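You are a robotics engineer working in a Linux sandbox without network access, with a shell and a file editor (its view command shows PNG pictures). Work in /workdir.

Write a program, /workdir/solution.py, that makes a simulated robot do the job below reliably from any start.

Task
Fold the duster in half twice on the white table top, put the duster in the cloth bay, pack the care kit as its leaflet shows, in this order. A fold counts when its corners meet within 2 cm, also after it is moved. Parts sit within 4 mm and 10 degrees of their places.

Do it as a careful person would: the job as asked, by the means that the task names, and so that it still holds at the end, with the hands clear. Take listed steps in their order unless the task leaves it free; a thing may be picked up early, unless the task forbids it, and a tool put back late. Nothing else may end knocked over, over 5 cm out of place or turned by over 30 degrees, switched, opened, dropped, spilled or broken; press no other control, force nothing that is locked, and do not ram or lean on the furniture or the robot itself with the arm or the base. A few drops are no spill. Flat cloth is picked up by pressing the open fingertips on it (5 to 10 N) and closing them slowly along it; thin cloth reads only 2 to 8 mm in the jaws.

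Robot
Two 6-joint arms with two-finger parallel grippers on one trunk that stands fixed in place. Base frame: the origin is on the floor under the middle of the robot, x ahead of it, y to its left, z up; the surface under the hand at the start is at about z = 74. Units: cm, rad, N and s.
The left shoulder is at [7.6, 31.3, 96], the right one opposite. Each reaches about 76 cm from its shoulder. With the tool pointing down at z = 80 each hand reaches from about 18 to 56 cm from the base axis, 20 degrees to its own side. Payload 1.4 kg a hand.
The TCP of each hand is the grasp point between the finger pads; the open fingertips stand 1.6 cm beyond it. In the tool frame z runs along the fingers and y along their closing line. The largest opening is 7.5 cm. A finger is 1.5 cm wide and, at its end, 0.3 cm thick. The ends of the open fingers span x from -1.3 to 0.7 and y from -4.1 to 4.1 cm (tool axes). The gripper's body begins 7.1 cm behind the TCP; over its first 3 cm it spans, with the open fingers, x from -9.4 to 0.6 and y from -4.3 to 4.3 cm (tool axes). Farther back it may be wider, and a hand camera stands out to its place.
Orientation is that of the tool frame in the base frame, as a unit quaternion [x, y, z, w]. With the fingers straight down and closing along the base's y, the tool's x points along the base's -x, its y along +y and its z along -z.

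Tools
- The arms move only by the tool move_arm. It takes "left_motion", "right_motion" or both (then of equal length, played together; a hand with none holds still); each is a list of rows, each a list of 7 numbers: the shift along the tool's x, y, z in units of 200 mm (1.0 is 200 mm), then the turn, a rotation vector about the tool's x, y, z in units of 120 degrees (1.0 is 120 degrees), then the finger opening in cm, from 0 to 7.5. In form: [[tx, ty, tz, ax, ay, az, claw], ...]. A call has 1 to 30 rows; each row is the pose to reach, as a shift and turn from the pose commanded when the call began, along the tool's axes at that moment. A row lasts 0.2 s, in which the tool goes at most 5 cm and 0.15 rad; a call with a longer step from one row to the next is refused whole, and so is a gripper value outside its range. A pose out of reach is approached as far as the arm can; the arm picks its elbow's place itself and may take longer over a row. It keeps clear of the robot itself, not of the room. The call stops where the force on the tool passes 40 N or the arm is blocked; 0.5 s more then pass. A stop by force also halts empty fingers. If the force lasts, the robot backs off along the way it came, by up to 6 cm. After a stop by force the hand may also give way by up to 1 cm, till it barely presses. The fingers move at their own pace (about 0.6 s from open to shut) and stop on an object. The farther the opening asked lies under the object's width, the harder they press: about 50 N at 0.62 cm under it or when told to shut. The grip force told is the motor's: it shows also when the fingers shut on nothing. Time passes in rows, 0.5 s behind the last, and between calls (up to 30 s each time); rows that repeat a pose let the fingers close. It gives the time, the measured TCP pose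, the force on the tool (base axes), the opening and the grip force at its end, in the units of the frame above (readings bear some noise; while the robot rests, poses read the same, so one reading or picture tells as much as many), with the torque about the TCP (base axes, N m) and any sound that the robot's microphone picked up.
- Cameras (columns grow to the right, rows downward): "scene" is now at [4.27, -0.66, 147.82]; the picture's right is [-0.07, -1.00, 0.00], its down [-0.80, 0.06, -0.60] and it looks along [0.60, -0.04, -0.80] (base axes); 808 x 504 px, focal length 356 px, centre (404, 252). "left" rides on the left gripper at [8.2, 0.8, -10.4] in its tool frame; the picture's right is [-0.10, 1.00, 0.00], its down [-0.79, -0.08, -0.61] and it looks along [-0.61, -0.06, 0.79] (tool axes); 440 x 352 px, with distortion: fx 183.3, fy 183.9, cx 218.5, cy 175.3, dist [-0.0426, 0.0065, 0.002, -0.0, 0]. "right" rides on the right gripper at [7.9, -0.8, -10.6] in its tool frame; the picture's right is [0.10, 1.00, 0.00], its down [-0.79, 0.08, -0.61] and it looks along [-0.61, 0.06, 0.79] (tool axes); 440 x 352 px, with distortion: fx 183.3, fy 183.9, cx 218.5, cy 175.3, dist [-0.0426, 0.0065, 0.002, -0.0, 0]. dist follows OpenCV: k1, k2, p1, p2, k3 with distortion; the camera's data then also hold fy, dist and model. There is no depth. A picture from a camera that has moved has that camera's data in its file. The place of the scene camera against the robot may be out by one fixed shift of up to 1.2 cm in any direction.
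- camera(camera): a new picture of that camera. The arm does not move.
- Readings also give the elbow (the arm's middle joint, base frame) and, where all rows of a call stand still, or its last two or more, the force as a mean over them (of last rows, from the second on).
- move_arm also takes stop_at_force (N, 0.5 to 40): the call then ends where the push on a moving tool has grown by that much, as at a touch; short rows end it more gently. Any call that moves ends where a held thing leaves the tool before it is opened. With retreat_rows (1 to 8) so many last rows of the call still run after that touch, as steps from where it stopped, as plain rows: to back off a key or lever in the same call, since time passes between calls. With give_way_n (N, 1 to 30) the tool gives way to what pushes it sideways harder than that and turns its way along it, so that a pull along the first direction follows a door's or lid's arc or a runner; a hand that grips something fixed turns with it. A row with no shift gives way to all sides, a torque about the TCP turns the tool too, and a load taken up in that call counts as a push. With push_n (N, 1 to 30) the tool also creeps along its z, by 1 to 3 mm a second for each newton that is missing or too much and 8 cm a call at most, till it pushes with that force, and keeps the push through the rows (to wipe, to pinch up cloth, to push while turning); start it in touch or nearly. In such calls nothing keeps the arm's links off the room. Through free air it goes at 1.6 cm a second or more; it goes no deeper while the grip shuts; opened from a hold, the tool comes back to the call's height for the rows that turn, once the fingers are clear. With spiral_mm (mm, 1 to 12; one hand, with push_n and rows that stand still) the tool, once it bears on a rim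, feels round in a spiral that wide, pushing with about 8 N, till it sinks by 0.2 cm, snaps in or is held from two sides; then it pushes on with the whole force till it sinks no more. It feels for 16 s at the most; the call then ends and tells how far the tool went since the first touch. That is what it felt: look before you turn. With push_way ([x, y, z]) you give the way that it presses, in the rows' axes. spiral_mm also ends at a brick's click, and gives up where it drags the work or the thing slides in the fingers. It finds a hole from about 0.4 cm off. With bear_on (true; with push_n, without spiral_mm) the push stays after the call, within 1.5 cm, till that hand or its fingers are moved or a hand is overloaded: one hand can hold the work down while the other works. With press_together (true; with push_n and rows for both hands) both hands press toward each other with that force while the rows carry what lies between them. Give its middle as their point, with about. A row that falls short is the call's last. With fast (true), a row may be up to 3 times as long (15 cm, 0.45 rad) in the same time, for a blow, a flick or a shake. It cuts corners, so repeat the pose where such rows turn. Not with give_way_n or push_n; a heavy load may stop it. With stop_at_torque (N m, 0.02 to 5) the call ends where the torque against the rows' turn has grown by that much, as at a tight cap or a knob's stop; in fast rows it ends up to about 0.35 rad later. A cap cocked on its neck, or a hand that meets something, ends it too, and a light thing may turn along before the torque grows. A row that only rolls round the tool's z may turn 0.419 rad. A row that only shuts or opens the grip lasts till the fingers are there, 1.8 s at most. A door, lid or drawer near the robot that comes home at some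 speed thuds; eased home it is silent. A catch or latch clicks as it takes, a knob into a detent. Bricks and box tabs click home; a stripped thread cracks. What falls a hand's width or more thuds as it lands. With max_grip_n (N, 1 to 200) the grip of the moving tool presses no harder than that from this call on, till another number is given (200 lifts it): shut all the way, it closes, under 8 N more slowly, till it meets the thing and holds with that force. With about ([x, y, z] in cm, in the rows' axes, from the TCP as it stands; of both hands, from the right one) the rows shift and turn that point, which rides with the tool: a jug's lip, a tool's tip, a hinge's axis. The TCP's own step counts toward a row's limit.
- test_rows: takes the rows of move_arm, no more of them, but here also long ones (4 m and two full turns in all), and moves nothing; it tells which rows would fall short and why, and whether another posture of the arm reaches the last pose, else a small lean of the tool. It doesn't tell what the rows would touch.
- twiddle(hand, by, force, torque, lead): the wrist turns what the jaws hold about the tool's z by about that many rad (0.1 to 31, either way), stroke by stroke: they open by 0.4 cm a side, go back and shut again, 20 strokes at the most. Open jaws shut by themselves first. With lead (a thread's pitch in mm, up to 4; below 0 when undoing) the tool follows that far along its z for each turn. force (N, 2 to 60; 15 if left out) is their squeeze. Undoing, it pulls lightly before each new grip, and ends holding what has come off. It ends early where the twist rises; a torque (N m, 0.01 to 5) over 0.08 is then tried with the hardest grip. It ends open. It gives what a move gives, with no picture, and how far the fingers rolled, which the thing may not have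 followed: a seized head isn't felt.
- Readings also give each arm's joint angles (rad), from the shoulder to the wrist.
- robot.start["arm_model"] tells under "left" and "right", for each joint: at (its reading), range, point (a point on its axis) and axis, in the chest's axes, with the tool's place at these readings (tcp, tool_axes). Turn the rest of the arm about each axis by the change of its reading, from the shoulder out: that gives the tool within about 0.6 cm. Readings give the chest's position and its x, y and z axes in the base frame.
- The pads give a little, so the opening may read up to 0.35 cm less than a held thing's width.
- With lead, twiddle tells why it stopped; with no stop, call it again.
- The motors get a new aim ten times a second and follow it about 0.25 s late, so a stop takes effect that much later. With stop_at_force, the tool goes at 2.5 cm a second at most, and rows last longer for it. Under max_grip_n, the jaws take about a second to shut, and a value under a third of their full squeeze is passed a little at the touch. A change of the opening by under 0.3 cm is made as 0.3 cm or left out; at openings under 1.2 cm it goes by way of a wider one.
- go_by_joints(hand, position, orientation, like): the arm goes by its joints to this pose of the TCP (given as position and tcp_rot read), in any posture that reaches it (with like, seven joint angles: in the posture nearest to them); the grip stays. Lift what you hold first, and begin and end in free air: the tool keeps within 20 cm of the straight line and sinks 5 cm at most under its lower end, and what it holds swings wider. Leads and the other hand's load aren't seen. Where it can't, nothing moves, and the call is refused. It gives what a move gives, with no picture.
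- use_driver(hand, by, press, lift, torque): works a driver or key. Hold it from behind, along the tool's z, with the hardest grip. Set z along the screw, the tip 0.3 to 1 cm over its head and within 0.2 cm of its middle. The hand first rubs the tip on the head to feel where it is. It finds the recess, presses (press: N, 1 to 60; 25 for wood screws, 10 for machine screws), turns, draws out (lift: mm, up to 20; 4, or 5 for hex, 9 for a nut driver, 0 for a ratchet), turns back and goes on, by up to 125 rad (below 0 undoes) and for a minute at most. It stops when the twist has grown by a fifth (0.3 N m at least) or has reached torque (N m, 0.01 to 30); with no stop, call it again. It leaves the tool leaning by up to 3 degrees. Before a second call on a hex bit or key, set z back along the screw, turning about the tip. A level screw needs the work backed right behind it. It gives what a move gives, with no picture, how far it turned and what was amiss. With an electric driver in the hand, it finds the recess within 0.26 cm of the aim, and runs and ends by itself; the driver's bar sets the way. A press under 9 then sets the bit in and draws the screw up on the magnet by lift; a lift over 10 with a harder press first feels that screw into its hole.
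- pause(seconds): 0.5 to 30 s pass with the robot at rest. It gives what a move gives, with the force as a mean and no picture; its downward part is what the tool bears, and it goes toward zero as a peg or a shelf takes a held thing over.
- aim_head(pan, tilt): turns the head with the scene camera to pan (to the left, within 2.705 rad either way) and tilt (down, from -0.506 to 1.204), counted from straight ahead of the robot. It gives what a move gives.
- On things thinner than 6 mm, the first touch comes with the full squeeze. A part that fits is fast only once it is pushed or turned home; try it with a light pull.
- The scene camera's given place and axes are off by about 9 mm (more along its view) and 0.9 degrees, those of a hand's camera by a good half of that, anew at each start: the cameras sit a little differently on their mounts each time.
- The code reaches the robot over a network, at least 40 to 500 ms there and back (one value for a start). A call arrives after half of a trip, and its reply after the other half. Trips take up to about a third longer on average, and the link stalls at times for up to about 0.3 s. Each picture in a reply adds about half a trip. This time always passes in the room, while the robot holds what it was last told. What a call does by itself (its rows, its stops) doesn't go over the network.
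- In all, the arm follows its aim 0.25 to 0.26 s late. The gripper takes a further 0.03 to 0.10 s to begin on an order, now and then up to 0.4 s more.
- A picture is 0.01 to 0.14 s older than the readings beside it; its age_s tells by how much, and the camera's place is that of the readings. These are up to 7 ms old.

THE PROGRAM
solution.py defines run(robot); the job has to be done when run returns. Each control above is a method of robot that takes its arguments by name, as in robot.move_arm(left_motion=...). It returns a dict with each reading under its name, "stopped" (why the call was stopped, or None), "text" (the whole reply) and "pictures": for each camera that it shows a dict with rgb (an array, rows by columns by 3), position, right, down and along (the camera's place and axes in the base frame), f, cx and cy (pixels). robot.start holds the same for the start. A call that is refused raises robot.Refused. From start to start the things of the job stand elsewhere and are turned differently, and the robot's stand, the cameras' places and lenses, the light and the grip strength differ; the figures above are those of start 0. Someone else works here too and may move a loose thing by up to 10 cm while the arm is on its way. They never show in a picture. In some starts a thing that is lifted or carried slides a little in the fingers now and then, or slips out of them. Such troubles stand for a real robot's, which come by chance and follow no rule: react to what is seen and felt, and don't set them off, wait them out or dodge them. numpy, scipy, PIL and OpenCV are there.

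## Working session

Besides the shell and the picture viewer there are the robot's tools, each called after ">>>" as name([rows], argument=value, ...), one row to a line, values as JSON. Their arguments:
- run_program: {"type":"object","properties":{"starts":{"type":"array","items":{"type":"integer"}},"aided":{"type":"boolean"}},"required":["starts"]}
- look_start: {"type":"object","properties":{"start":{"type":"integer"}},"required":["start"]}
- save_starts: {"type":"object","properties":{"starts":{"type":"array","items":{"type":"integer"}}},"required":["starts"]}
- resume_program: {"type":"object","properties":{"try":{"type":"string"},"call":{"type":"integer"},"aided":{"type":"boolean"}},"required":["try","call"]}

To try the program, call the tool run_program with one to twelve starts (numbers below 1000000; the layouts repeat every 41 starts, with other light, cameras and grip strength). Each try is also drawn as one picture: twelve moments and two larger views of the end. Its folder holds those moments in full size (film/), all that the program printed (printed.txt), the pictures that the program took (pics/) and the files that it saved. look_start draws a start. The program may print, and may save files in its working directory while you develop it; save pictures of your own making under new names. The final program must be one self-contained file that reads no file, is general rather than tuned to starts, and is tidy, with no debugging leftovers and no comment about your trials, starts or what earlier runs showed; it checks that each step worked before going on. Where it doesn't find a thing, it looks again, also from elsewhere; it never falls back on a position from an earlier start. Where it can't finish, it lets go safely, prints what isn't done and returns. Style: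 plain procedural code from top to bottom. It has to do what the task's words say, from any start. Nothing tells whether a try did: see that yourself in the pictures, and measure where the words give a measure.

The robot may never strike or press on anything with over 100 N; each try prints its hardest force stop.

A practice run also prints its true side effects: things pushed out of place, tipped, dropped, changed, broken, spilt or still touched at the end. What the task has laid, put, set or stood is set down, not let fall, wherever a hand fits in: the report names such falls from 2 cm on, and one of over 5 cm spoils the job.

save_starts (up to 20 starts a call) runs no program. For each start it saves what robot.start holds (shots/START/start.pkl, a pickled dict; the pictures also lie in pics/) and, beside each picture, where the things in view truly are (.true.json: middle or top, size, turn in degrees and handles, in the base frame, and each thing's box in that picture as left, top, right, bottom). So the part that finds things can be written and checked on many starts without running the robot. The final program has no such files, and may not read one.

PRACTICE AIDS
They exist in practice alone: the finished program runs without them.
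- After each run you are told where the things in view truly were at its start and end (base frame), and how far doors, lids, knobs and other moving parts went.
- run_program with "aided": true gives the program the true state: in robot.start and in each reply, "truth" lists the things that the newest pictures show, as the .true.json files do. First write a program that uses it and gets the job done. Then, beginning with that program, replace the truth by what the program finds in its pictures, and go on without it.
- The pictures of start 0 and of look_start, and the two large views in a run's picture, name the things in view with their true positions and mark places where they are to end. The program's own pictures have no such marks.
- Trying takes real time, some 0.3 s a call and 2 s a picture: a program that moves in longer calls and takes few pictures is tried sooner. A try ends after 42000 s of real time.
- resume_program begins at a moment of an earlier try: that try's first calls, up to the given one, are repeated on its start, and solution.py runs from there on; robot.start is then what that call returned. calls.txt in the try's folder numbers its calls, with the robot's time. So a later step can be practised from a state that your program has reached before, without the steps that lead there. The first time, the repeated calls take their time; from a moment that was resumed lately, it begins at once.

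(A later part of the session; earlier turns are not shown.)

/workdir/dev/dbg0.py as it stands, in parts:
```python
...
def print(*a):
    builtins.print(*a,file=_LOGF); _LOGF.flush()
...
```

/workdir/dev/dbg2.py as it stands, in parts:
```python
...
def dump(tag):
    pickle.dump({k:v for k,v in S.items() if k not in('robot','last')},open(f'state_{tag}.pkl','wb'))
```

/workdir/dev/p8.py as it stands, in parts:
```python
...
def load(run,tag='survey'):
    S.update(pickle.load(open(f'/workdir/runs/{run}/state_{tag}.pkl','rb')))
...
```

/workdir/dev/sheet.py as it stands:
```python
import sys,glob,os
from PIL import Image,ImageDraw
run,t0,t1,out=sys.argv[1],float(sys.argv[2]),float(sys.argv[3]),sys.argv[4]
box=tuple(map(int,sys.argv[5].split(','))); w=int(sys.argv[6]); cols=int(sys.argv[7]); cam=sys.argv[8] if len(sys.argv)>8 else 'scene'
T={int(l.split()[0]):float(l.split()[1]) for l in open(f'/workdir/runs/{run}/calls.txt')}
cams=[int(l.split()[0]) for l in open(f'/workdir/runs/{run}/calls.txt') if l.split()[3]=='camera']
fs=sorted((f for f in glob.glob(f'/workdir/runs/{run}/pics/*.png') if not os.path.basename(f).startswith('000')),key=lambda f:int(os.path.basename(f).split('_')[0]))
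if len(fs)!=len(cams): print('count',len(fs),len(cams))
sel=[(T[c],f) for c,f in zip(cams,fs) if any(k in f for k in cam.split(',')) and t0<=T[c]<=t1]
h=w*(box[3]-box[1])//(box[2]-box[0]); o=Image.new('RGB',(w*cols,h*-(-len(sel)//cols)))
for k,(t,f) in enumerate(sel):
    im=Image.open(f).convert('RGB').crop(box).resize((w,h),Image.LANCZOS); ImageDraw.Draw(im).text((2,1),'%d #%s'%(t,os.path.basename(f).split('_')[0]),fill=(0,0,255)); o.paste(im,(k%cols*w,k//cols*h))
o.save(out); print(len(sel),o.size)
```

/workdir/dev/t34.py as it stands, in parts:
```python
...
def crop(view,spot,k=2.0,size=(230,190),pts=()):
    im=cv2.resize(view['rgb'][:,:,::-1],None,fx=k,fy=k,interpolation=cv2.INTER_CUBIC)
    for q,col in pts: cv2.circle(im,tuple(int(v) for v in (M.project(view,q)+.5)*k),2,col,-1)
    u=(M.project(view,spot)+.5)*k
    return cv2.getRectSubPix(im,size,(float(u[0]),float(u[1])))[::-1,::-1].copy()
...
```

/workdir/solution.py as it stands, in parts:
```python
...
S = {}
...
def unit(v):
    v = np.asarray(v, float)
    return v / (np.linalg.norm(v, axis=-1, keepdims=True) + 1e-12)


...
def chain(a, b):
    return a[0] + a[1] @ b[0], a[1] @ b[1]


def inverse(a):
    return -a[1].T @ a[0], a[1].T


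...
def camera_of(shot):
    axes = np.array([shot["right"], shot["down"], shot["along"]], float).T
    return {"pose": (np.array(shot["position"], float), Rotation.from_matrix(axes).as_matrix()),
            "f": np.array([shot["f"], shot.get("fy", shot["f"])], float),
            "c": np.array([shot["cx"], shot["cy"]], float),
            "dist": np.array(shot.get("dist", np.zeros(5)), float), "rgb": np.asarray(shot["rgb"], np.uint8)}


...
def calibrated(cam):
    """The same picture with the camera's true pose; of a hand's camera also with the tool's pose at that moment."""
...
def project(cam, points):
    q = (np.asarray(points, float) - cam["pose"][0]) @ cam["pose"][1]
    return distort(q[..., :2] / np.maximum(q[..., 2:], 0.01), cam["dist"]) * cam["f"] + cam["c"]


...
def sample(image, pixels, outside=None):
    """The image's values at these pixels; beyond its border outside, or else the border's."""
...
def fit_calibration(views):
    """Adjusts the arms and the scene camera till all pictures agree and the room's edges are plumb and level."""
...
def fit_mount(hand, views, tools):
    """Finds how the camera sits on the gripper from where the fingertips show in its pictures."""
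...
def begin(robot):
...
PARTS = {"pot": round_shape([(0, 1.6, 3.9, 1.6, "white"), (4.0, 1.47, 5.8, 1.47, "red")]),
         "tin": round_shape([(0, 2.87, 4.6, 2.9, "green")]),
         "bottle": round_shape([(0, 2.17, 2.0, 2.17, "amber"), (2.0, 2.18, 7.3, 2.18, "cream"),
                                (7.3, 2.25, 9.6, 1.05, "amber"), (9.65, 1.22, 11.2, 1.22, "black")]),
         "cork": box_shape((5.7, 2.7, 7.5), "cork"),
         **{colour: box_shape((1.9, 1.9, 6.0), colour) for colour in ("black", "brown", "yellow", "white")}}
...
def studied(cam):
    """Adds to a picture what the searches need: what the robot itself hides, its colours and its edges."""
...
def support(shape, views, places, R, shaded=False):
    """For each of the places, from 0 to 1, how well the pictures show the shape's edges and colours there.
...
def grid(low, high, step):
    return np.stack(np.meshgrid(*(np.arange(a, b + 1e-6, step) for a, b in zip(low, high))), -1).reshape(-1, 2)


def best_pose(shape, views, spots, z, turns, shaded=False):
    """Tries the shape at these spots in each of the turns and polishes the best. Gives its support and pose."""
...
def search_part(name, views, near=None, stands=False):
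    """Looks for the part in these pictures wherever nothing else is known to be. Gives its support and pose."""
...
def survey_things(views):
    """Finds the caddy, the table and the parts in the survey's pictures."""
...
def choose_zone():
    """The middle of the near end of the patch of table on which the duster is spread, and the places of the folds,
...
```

```bash
cd /workdir/dev; cat > off.py <<'E'
"""Rebuilds calibration and views of an unaided try from its saved pictures."""
import os,sys,glob,json,pickle,importlib.util,numpy as np,math
from PIL import Image
from scipy.spatial.transform import Rotation
np.set_printoptions(precision=2,suppress=True)
def rebuild(run):
    spec=importlib.util.spec_from_file_location('sol','/workdir/solution.py'); M=importlib.util.module_from_spec(spec); spec.loader.exec_module(M); S=M.S
    L=[l.split() for l in open(f'/workdir/runs/{run}/calls.txt')]
    fs=sorted((f for f in glob.glob(f'/workdir/runs/{run}/pics/*.png') if not os.path.basename(f).startswith('000')),key=lambda f:int(os.path.basename(f).split('_')[0]))
    M.files=[(float(l[1]),f) for l,f in zip([l for l in L if l[3]=='camera'],fs)]
    def raw(f,gap=7.5):
        return dict(M.camera_of(dict(json.load(open(f[:-3]+'json')),rgb=np.array(Image.open(f).convert('RGB')))),name=f[:-4].split('_')[-1],gap=gap)
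    M.raw=raw; M.view=lambda f,gap=7.5:M.studied(M.calibrated(raw(f,gap)))
    cache=f'/tmp/{run}.pkl'
    if os.path.exists(cache): S.update(pickle.load(open(cache,'rb'))); return M
    st=pickle.load(open(f'/workdir/shots/{run.split("start")[1]}/start.pkl','rb'))
    M.begin(type('R',(),{'start':st})); views=[raw(f) for _,f in M.files[:17]]
    for h in M.SIDE:
        told=M.chain(M.inverse(S['read'][h]),M.camera_of(st['pictures'][h])['pose']); vs=[v for v in views if v['name']==h]
        M.fit_mount(h,vs,[M.chain(v['pose'],M.inverse(told)) for v in vs])
    M.fit_calibration(views); M.attempt=lambda *a:print(a[0]); M.survey_things([M.calibrated(v) for v in views]); M.choose_zone()
    pickle.dump({k:v for k,v in S.items() if k not in('robot','last')},open(cache,'wb')); return M
E
cat > t48.py <<'E'
from off import *
M=rebuild('216_start34'); S=M.S
V=[M.view(f) for t,f in M.files[:17] if 'right' not in f]
print(M.search_part('bottle',V,stands=True)[0],M.search_part('bottle',V,stands=True)[1][0])
P=np.array([23.3,24.3,79.6]); s,p=M.best_pose(M.PARTS['bottle'],V,M.grid(P[:2]-1,P[:2]+1,.25),79.6,[np.eye(3)]); print('true',s,p[0],[round(float(M.support(M.PARTS['bottle'],[v],p[0][None],p[1])[0]),2) for v in V],[round(float(M.support(M.PARTS['bottle'],[v],p[0][None],p[1],True)[0]),2) for v in V])
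ims=[]
for v in V:
    px=M.project(v,p[0]); pts,nor,col=M.PARTS['bottle']['skin']; pts=pts+p[0]; sh=((M.unit(v['pose'][0]-pts)*nor).sum(1)>.2)&(M.sample(v['free'],M.project(v,pts),0)>0)
    print({str(c):np.median(M.sample(v['tones'],M.project(v,pts[sh&(col==c)])),0) for c in sorted(set(col[sh]))})
    ims.append(np.array(Image.fromarray(v['rgb']).crop((int(px[0])-45,int(px[1])-45,int(px[0])+45,int(px[1])+45)).resize((150,150))))
Image.fromarray(np.hstack(ims)).save('/tmp/a.png')
E
python3 t48.py & python3 -c "
from off import *
rebuild('216_start36'); rebuild('216_start33')"; wait; grep -c . ../runs/216_start36/calls.txt; python3 sheet.py 216_start33 1210 1290 /tmp/b.png 0,0,440,352 260 7 left
```

```text
finding the part 'bottle'
0.44511938046801086 [23.7  24.67 79.6 ]
true 0.5094128248473395 [23.63 24.54 79.6 ] [0.3, 0.64, 0.46, 0.0, 0.23, 0.56, 0.0, 0.0, 0.0] [0.51, 0.64, 0.49, 0.0, 0.73, 0.69, 0.0, 0.0, 0.0]
{'amber': array([ 0.28,  0.26, -0.97], dtype=float32), 'black': array([-0.02, -0.03, -0.74], dtype=float32), 'cream': array([ 0.07,  0.16, -0.6 ], dtype=float32)}
{'amber': array([ 0.41,  0.57, -1.03], dtype=float32), 'black': array([ 0.01, -0.03, -1.13], dtype=float32), 'cream': array([ 0.04,  0.1 , -0.39], dtype=float32)}
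{'amber': array([ 0.36,  0.36, -0.87], dtype=float32), 'cream': array([ 0.02,  0.11, -0.13], dtype=float32)}
{}
{'amber': array([ 0.31,  0.22, -0.79], dtype=float32), 'black': array([-0.01, -0.04, -0.61], dtype=float32)}
{'amber': array([ 0.37,  0.3 , -0.93], dtype=float32), 'black': array([-0.01, -0.03, -1.06], dtype=float32)}
{}
{}
{}
3402
4 (1820, 208)
```

View /tmp/a.png

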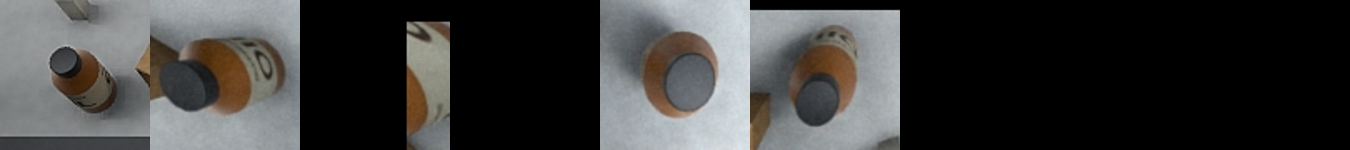

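View /tmp/b.png

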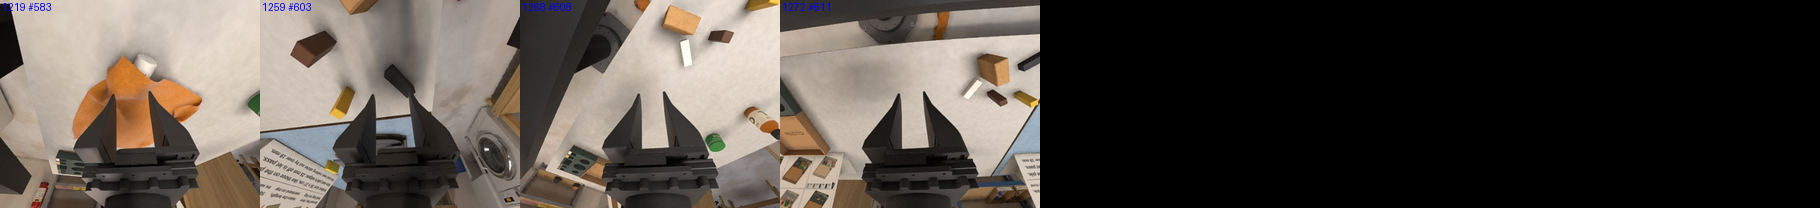

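```bash
cd /workdir/dev; cat > t49.py <<'E'
from off import *
M=rebuild('216_start34'); S=M.S; S['parts'].pop('bottle',None)
print([(round(t),f[-12:-4]) for t,f in M.files[17:44]])
V=[M.view(f) for t,f in M.files[17:28]]
s,p=M.search_part('bottle',V[:1]); print('head',s,p[0])
for k in (1,3,5,7,9):
    vs=V[:1]+V[k:k+2]; s,p=M.search_part('bottle',vs,np.array([23.6,24.5,0]))
    s2,p2=M.best_pose(M.PARTS['bottle'],vs,M.grid((22,23),(25,26),.3),79.6,[np.eye(3)],True)
    print(k,vs[1]['pose'][0],round(s,2),p[0],M.support(M.PARTS['bottle'],vs,p[0][None],p[1],True),'| shaded fit',round(s2,2),p2[0],'| all',[np.round(x if np.isscalar(x) else x[0],2) for x in M.search_part('bottle',V[:k+2])])
E
cat > t50.py <<'E'
from off import *
M=rebuild('216_start36'); S=M.S
# last close look into the bay
c=[(t,f) for t,f in M.files if 'right' in f and t>5700]
out=[]
for t,f in c:
    j=json.load(open(f[:-3]+'json'))
    out.append((round(t),f.split('/')[-1][:4],[round(x) for x in j['position']]))
print(out[:26])
E
python3 t49.py > /tmp/o49 & python3 t50.py; python3 sheet.py 216_start36 5900 6130 /tmp/a.png 60,20,380,260 400 4 right; python3 sheet.py 216_start33 1712 1790 /tmp/b.png 0,0,440,352 260 7 right; wait; cat /tmp/o49
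```

```text
[(5765, '2779', [28, -23, 89]), (5835, '2815', [29, -25, 90]), (5864, '2831', [35, -23, 91]), (5867, '2834', [43, -24, 85]), (5894, '2846', [46, -20, 82]), (5933, '2860', [24, -6, 90]), (5947, '2870', [25, -6, 90]), (6070, '2924', [29, -34, 90]), (6105, '2940', [29, -41, 88]), (6126, '2949', [29, -41, 88]), (6164, '2985', [25, -14, 93]), (6167, '2989', [25, -15, 89]), (6171, '2993', [25, -14, 89]), (6177, '3001', [23, -46, 94]), (6177, '3002', [23, -46, 94]), (6178, '3004', [25, -46, 94]), (6187, '3009', [23, -46, 93]), (6225, '3046', [25, -14, 92]), (6228, '3050', [25, -14, 89]), (6231, '3052', [25, -14, 89]), (6237, '3060', [22, -41, 93]), (6237, '3061', [22, -41, 93]), (6238, '3063', [22, -41, 93]), (6240, '3065', [23, -41, 93]), (6241, '3067', [22, -40, 93]), (6249, '3072', [22, -41, 92])]
5 (1600, 600)
13 (1820, 416)
[(49, '45_scene'), (62, '048_left'), (66, '052_left'), (72, '059_left'), (76, '064_left'), (109, '070_left'), (112, '073_left'), (149, '77_right'), (152, '79_right'), (190, '083_left'), (193, '086_left'), (230, '94_right'), (233, '96_right'), (270, '102_left'), (274, '104_left'), (310, '08_scene'), (316, '33_right'), (319, '39_right'), (322, '45_scene'), (329, '153_left'), (331, '156_left'), (335, '160_left'), (339, '163_left'), (346, '69_scene'), (355, '185_left'), (357, '188_left'), (360, '190_left')]
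head 0.46445894324506193 [23.51 24.11 79.6 ]
1 [ 25.51  31.77 103.2 ] 0.27 [23.44 23.97 79.6 ] [0.51] | shaded fit 0.65 [23.44 24.56 79.6 ] | all [np.float64(0.27), array([23.44, 23.97, 79.6 ])]
3 [ 25.68  32.15 103.23] 0.28 [23.46 24.04 79.6 ] [0.52] | shaded fit 0.62 [23.49 24.58 79.6 ] | all [np.float64(0.22), array([23.42, 23.93, 79.6 ])]
5 [ 36.86  24.31 101.83] 0.46 [23.51 24.11 79.6 ] [0.79] | shaded fit 0.79 [23.51 24.11 79.6 ] | all [np.float64(0.22), array([23.42, 23.93, 79.6 ])]
7 [ 27.01 -19.79 101.96] 0.46 [23.51 24.11 79.6 ] [0.79] | shaded fit 0.79 [23.51 24.11 79.6 ] | all [np.float64(0.22), array([23.42, 23.93, 79.6 ])]
9 [ 25.3   29.76 103.37] 0.42 [23.42 24.45 79.6 ] [0.66] | shaded fit 0.64 [23.4  24.57 79.6 ] | all [np.float64(0.21), array([23.39, 23.89, 79.6 ])]
```

View /tmp/a.png

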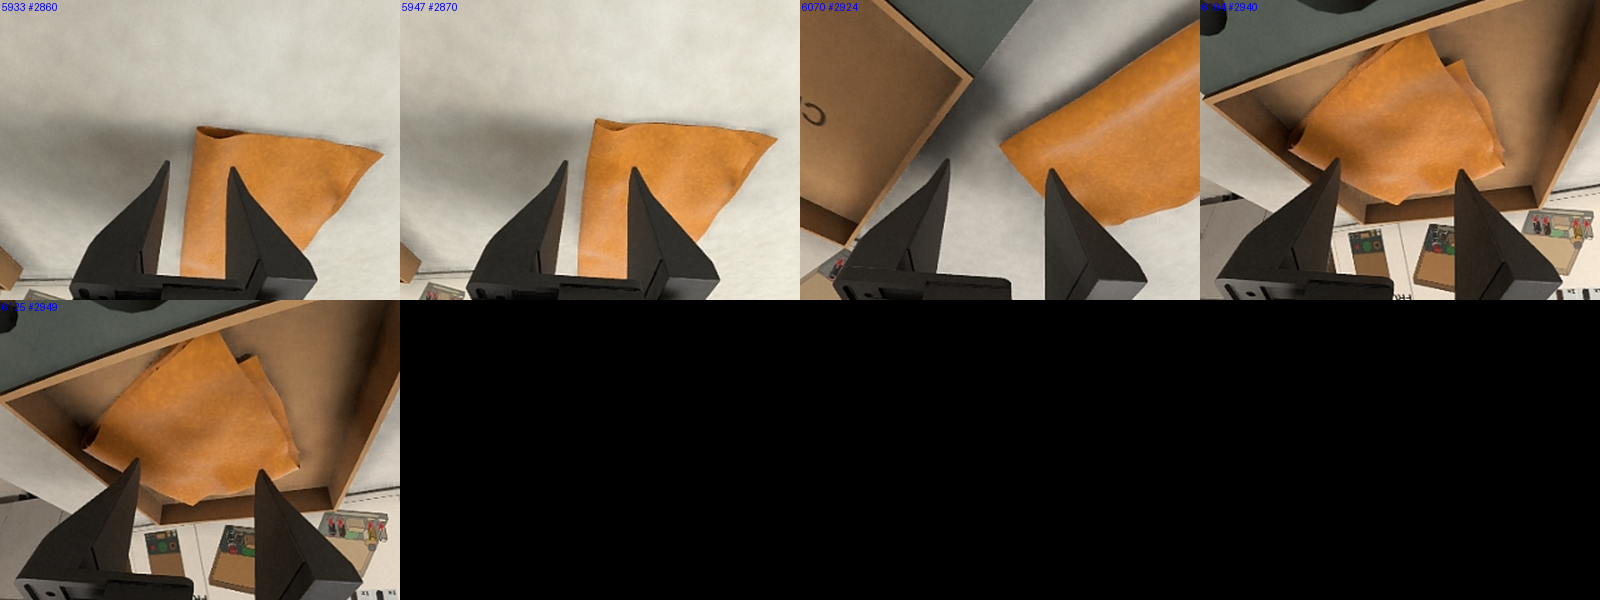

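View /tmp/b.png

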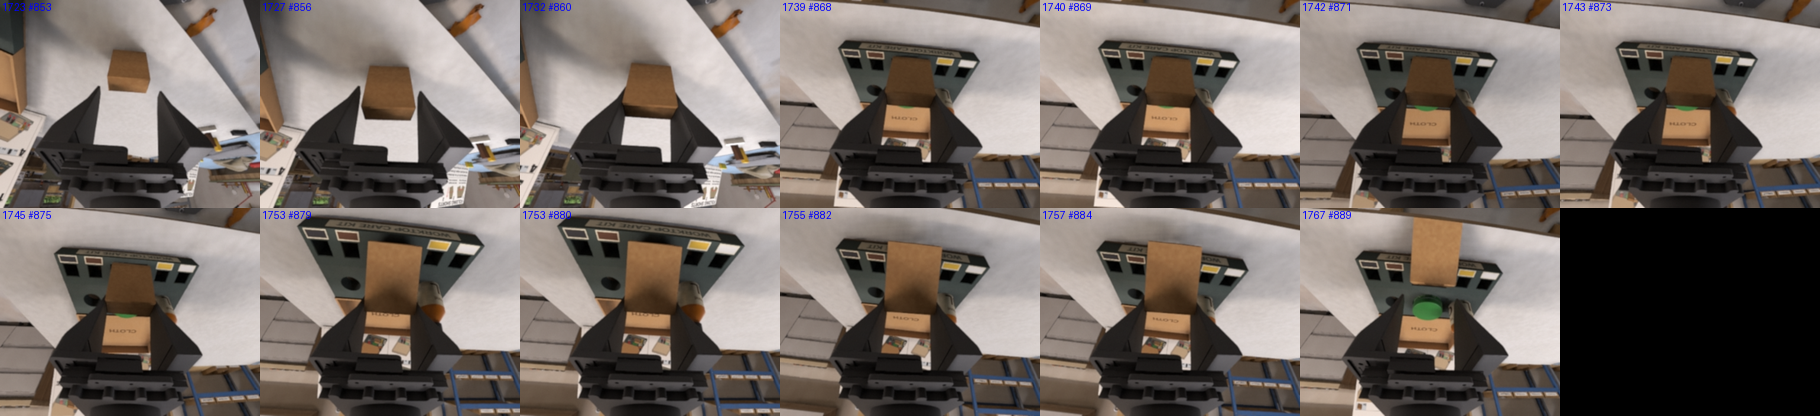

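```bash
cd /workdir/dev; wc -l a_core.py b_cal.py c_see.py d_parts.py e_cloth.py f_run.py; md5sum ../solution.py; cat f_run.py
```

```text
   407 a_core.py
   155 b_cal.py
   304 c_see.py
   727 d_parts.py
  1127 e_cloth.py
   121 f_run.py
  2841 total
5bc18fb352e4c932278f1a6ec38cb7bf  ../solution.py


# ---------------------------------------------------------------- the job

# For so many seconds the duster is tried anew.
CLOTH_TIME = 8000


def start_again(outline):
    """Forgets the folds that have gone wrong and notes where the duster has a free corner. A strip is unfolded."""
    middle, angle, length, width = rectangle_of(outline)
    print("REJECTED", S["folds"], dists())  # DEV
    folds = S["folds"]
    print(f"The duster is not neat {('after one fold', 'after two folds', 'in the bay')[folds - 1]}: beginning anew.")
    S.update(folds=0, chance=0.0)
    if folds > 1:
        S["trailing"] = open_corner(outline)["tip"]
        return
    S["trailing"] = middle + left_of(heading(angle)) * width / 2 - heading(angle) * length / 2
    if length > 26 and width < 19:
        if abs(angle) < 1.1:
            turn_strip(outline, S["first fold's end"] - [CLOTH / 4, 0], -math.pi / 2, 0.5)
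            withdraw()
            outline = see_cloth("back")
        unfold(outline)


def work_on_duster(outline, apart):
    """Makes the next step with the duster as it lies. Tells whether it lies folded in the bay, with its corners less
    than apart from each other."""
    S["history"].append(S["folds"])
    stalled = S["history"][-7:] == 7 * [S["folds"]]
    folds, (middle, angle, _, _) = S["folds"] * (not stalled and not S["askew"]), rectangle_of(outline)
    if folds == 3 and is_in_bay(outline) and is_square(outline) and layers_meet({"right": open_corner(outline)}, apart):
        return True
    if folds == 2 and is_square(outline):
        locate_caddy()
        (stow if is_beside_bay(outline) else slide_to_bay)(outline)
    elif folds == 1 and is_strip(outline):
        if abs(angle) > 0.2 or middle[0] < 47:
            turn_strip(outline, S["strip's place"], 0.0)
        else:
            second_fold(outline)
    elif S["folds"]:
        start_again(outline)
    elif not brush_ears(outline):
        spread_more(outline)
    return False


def fold_and_stow():
    """Works on the duster, looking at it before each step, till it lies folded in the bay. While there is time
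    enough to begin anew, its corners have to meet with a margin."""
    S.update({"folds": 0, "history": [], "askew": False, "losses": 0, "chance": 0.0, "last step": "", "ears": {},
              "trailing": S["zone"]})
    while S["last"]["time"] < CLOTH_TIME or S["folds"]:
        try:
            withdraw()
            outline = see_cloth("loop")
            note_duster(outline)
            each_round(outline)  # DEV
            if work_on_duster(outline, 1.75 if S["last"]["time"] < 0.75 * CLOTH_TIME else 2.0):
                S["duster"] = None
                return
            S["losses"] = 0
        except LostHold:
            lost()  # DEV
            lay_aside()
            S["losses"] += 1
    raise Failed("the duster does not lie folded in the cloth bay")


def get_ready():
    """Finds everything and makes room for the work."""
    survey_things(calibrate())
    S["caddy's first y"] = S["caddy"][0][1]
    choose_zone()
    park(*SIDE)
    note_duster(see_cloth())
    bring_pockets_in_reach()
    read_labels()
    park(*SIDE)


def put_caddy_back():
    slide_caddy_sideways(S["caddy's first y"])


def free_hands():
    """After a step that could not be finished: lowers what a hand still holds till it rests, lets go and withdraws."""
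    note(S["robot"].pause(seconds=0.5))
    resync(*SIDE)
    for hand in SIDE:
        if is_loaded(hand):
            lower_load(hand)
    park(*SIDE)


def attempt(what, step, *arguments):
    """Makes a step of the job. If it fails, frees the hands and says so. Tells whether it is done."""
    try:
        step(*arguments)
        return True
    except (Failed, S["robot"].Refused) as reason:
        print(f"Not done: {what} ({reason}).")
        free_hands()
        return False


def run(robot):
    begin(robot)
    if not attempt("the whole job", get_ready):
        return
    attempt("making room for the duster", clear_zone)
    attempt("folding the duster and putting it in the cloth bay", fold_and_stow)
    for name in 2 * list(PARTS):
        if name not in S["packed"]:
            attempt(f"packing the part '{name}'", pack, name)
    attempt("putting the caddy back", put_caddy_back)
    park(*SIDE)
    print("In place:", ", ".join(["duster"] * (S["duster"] is None) + S["packed"]))
```

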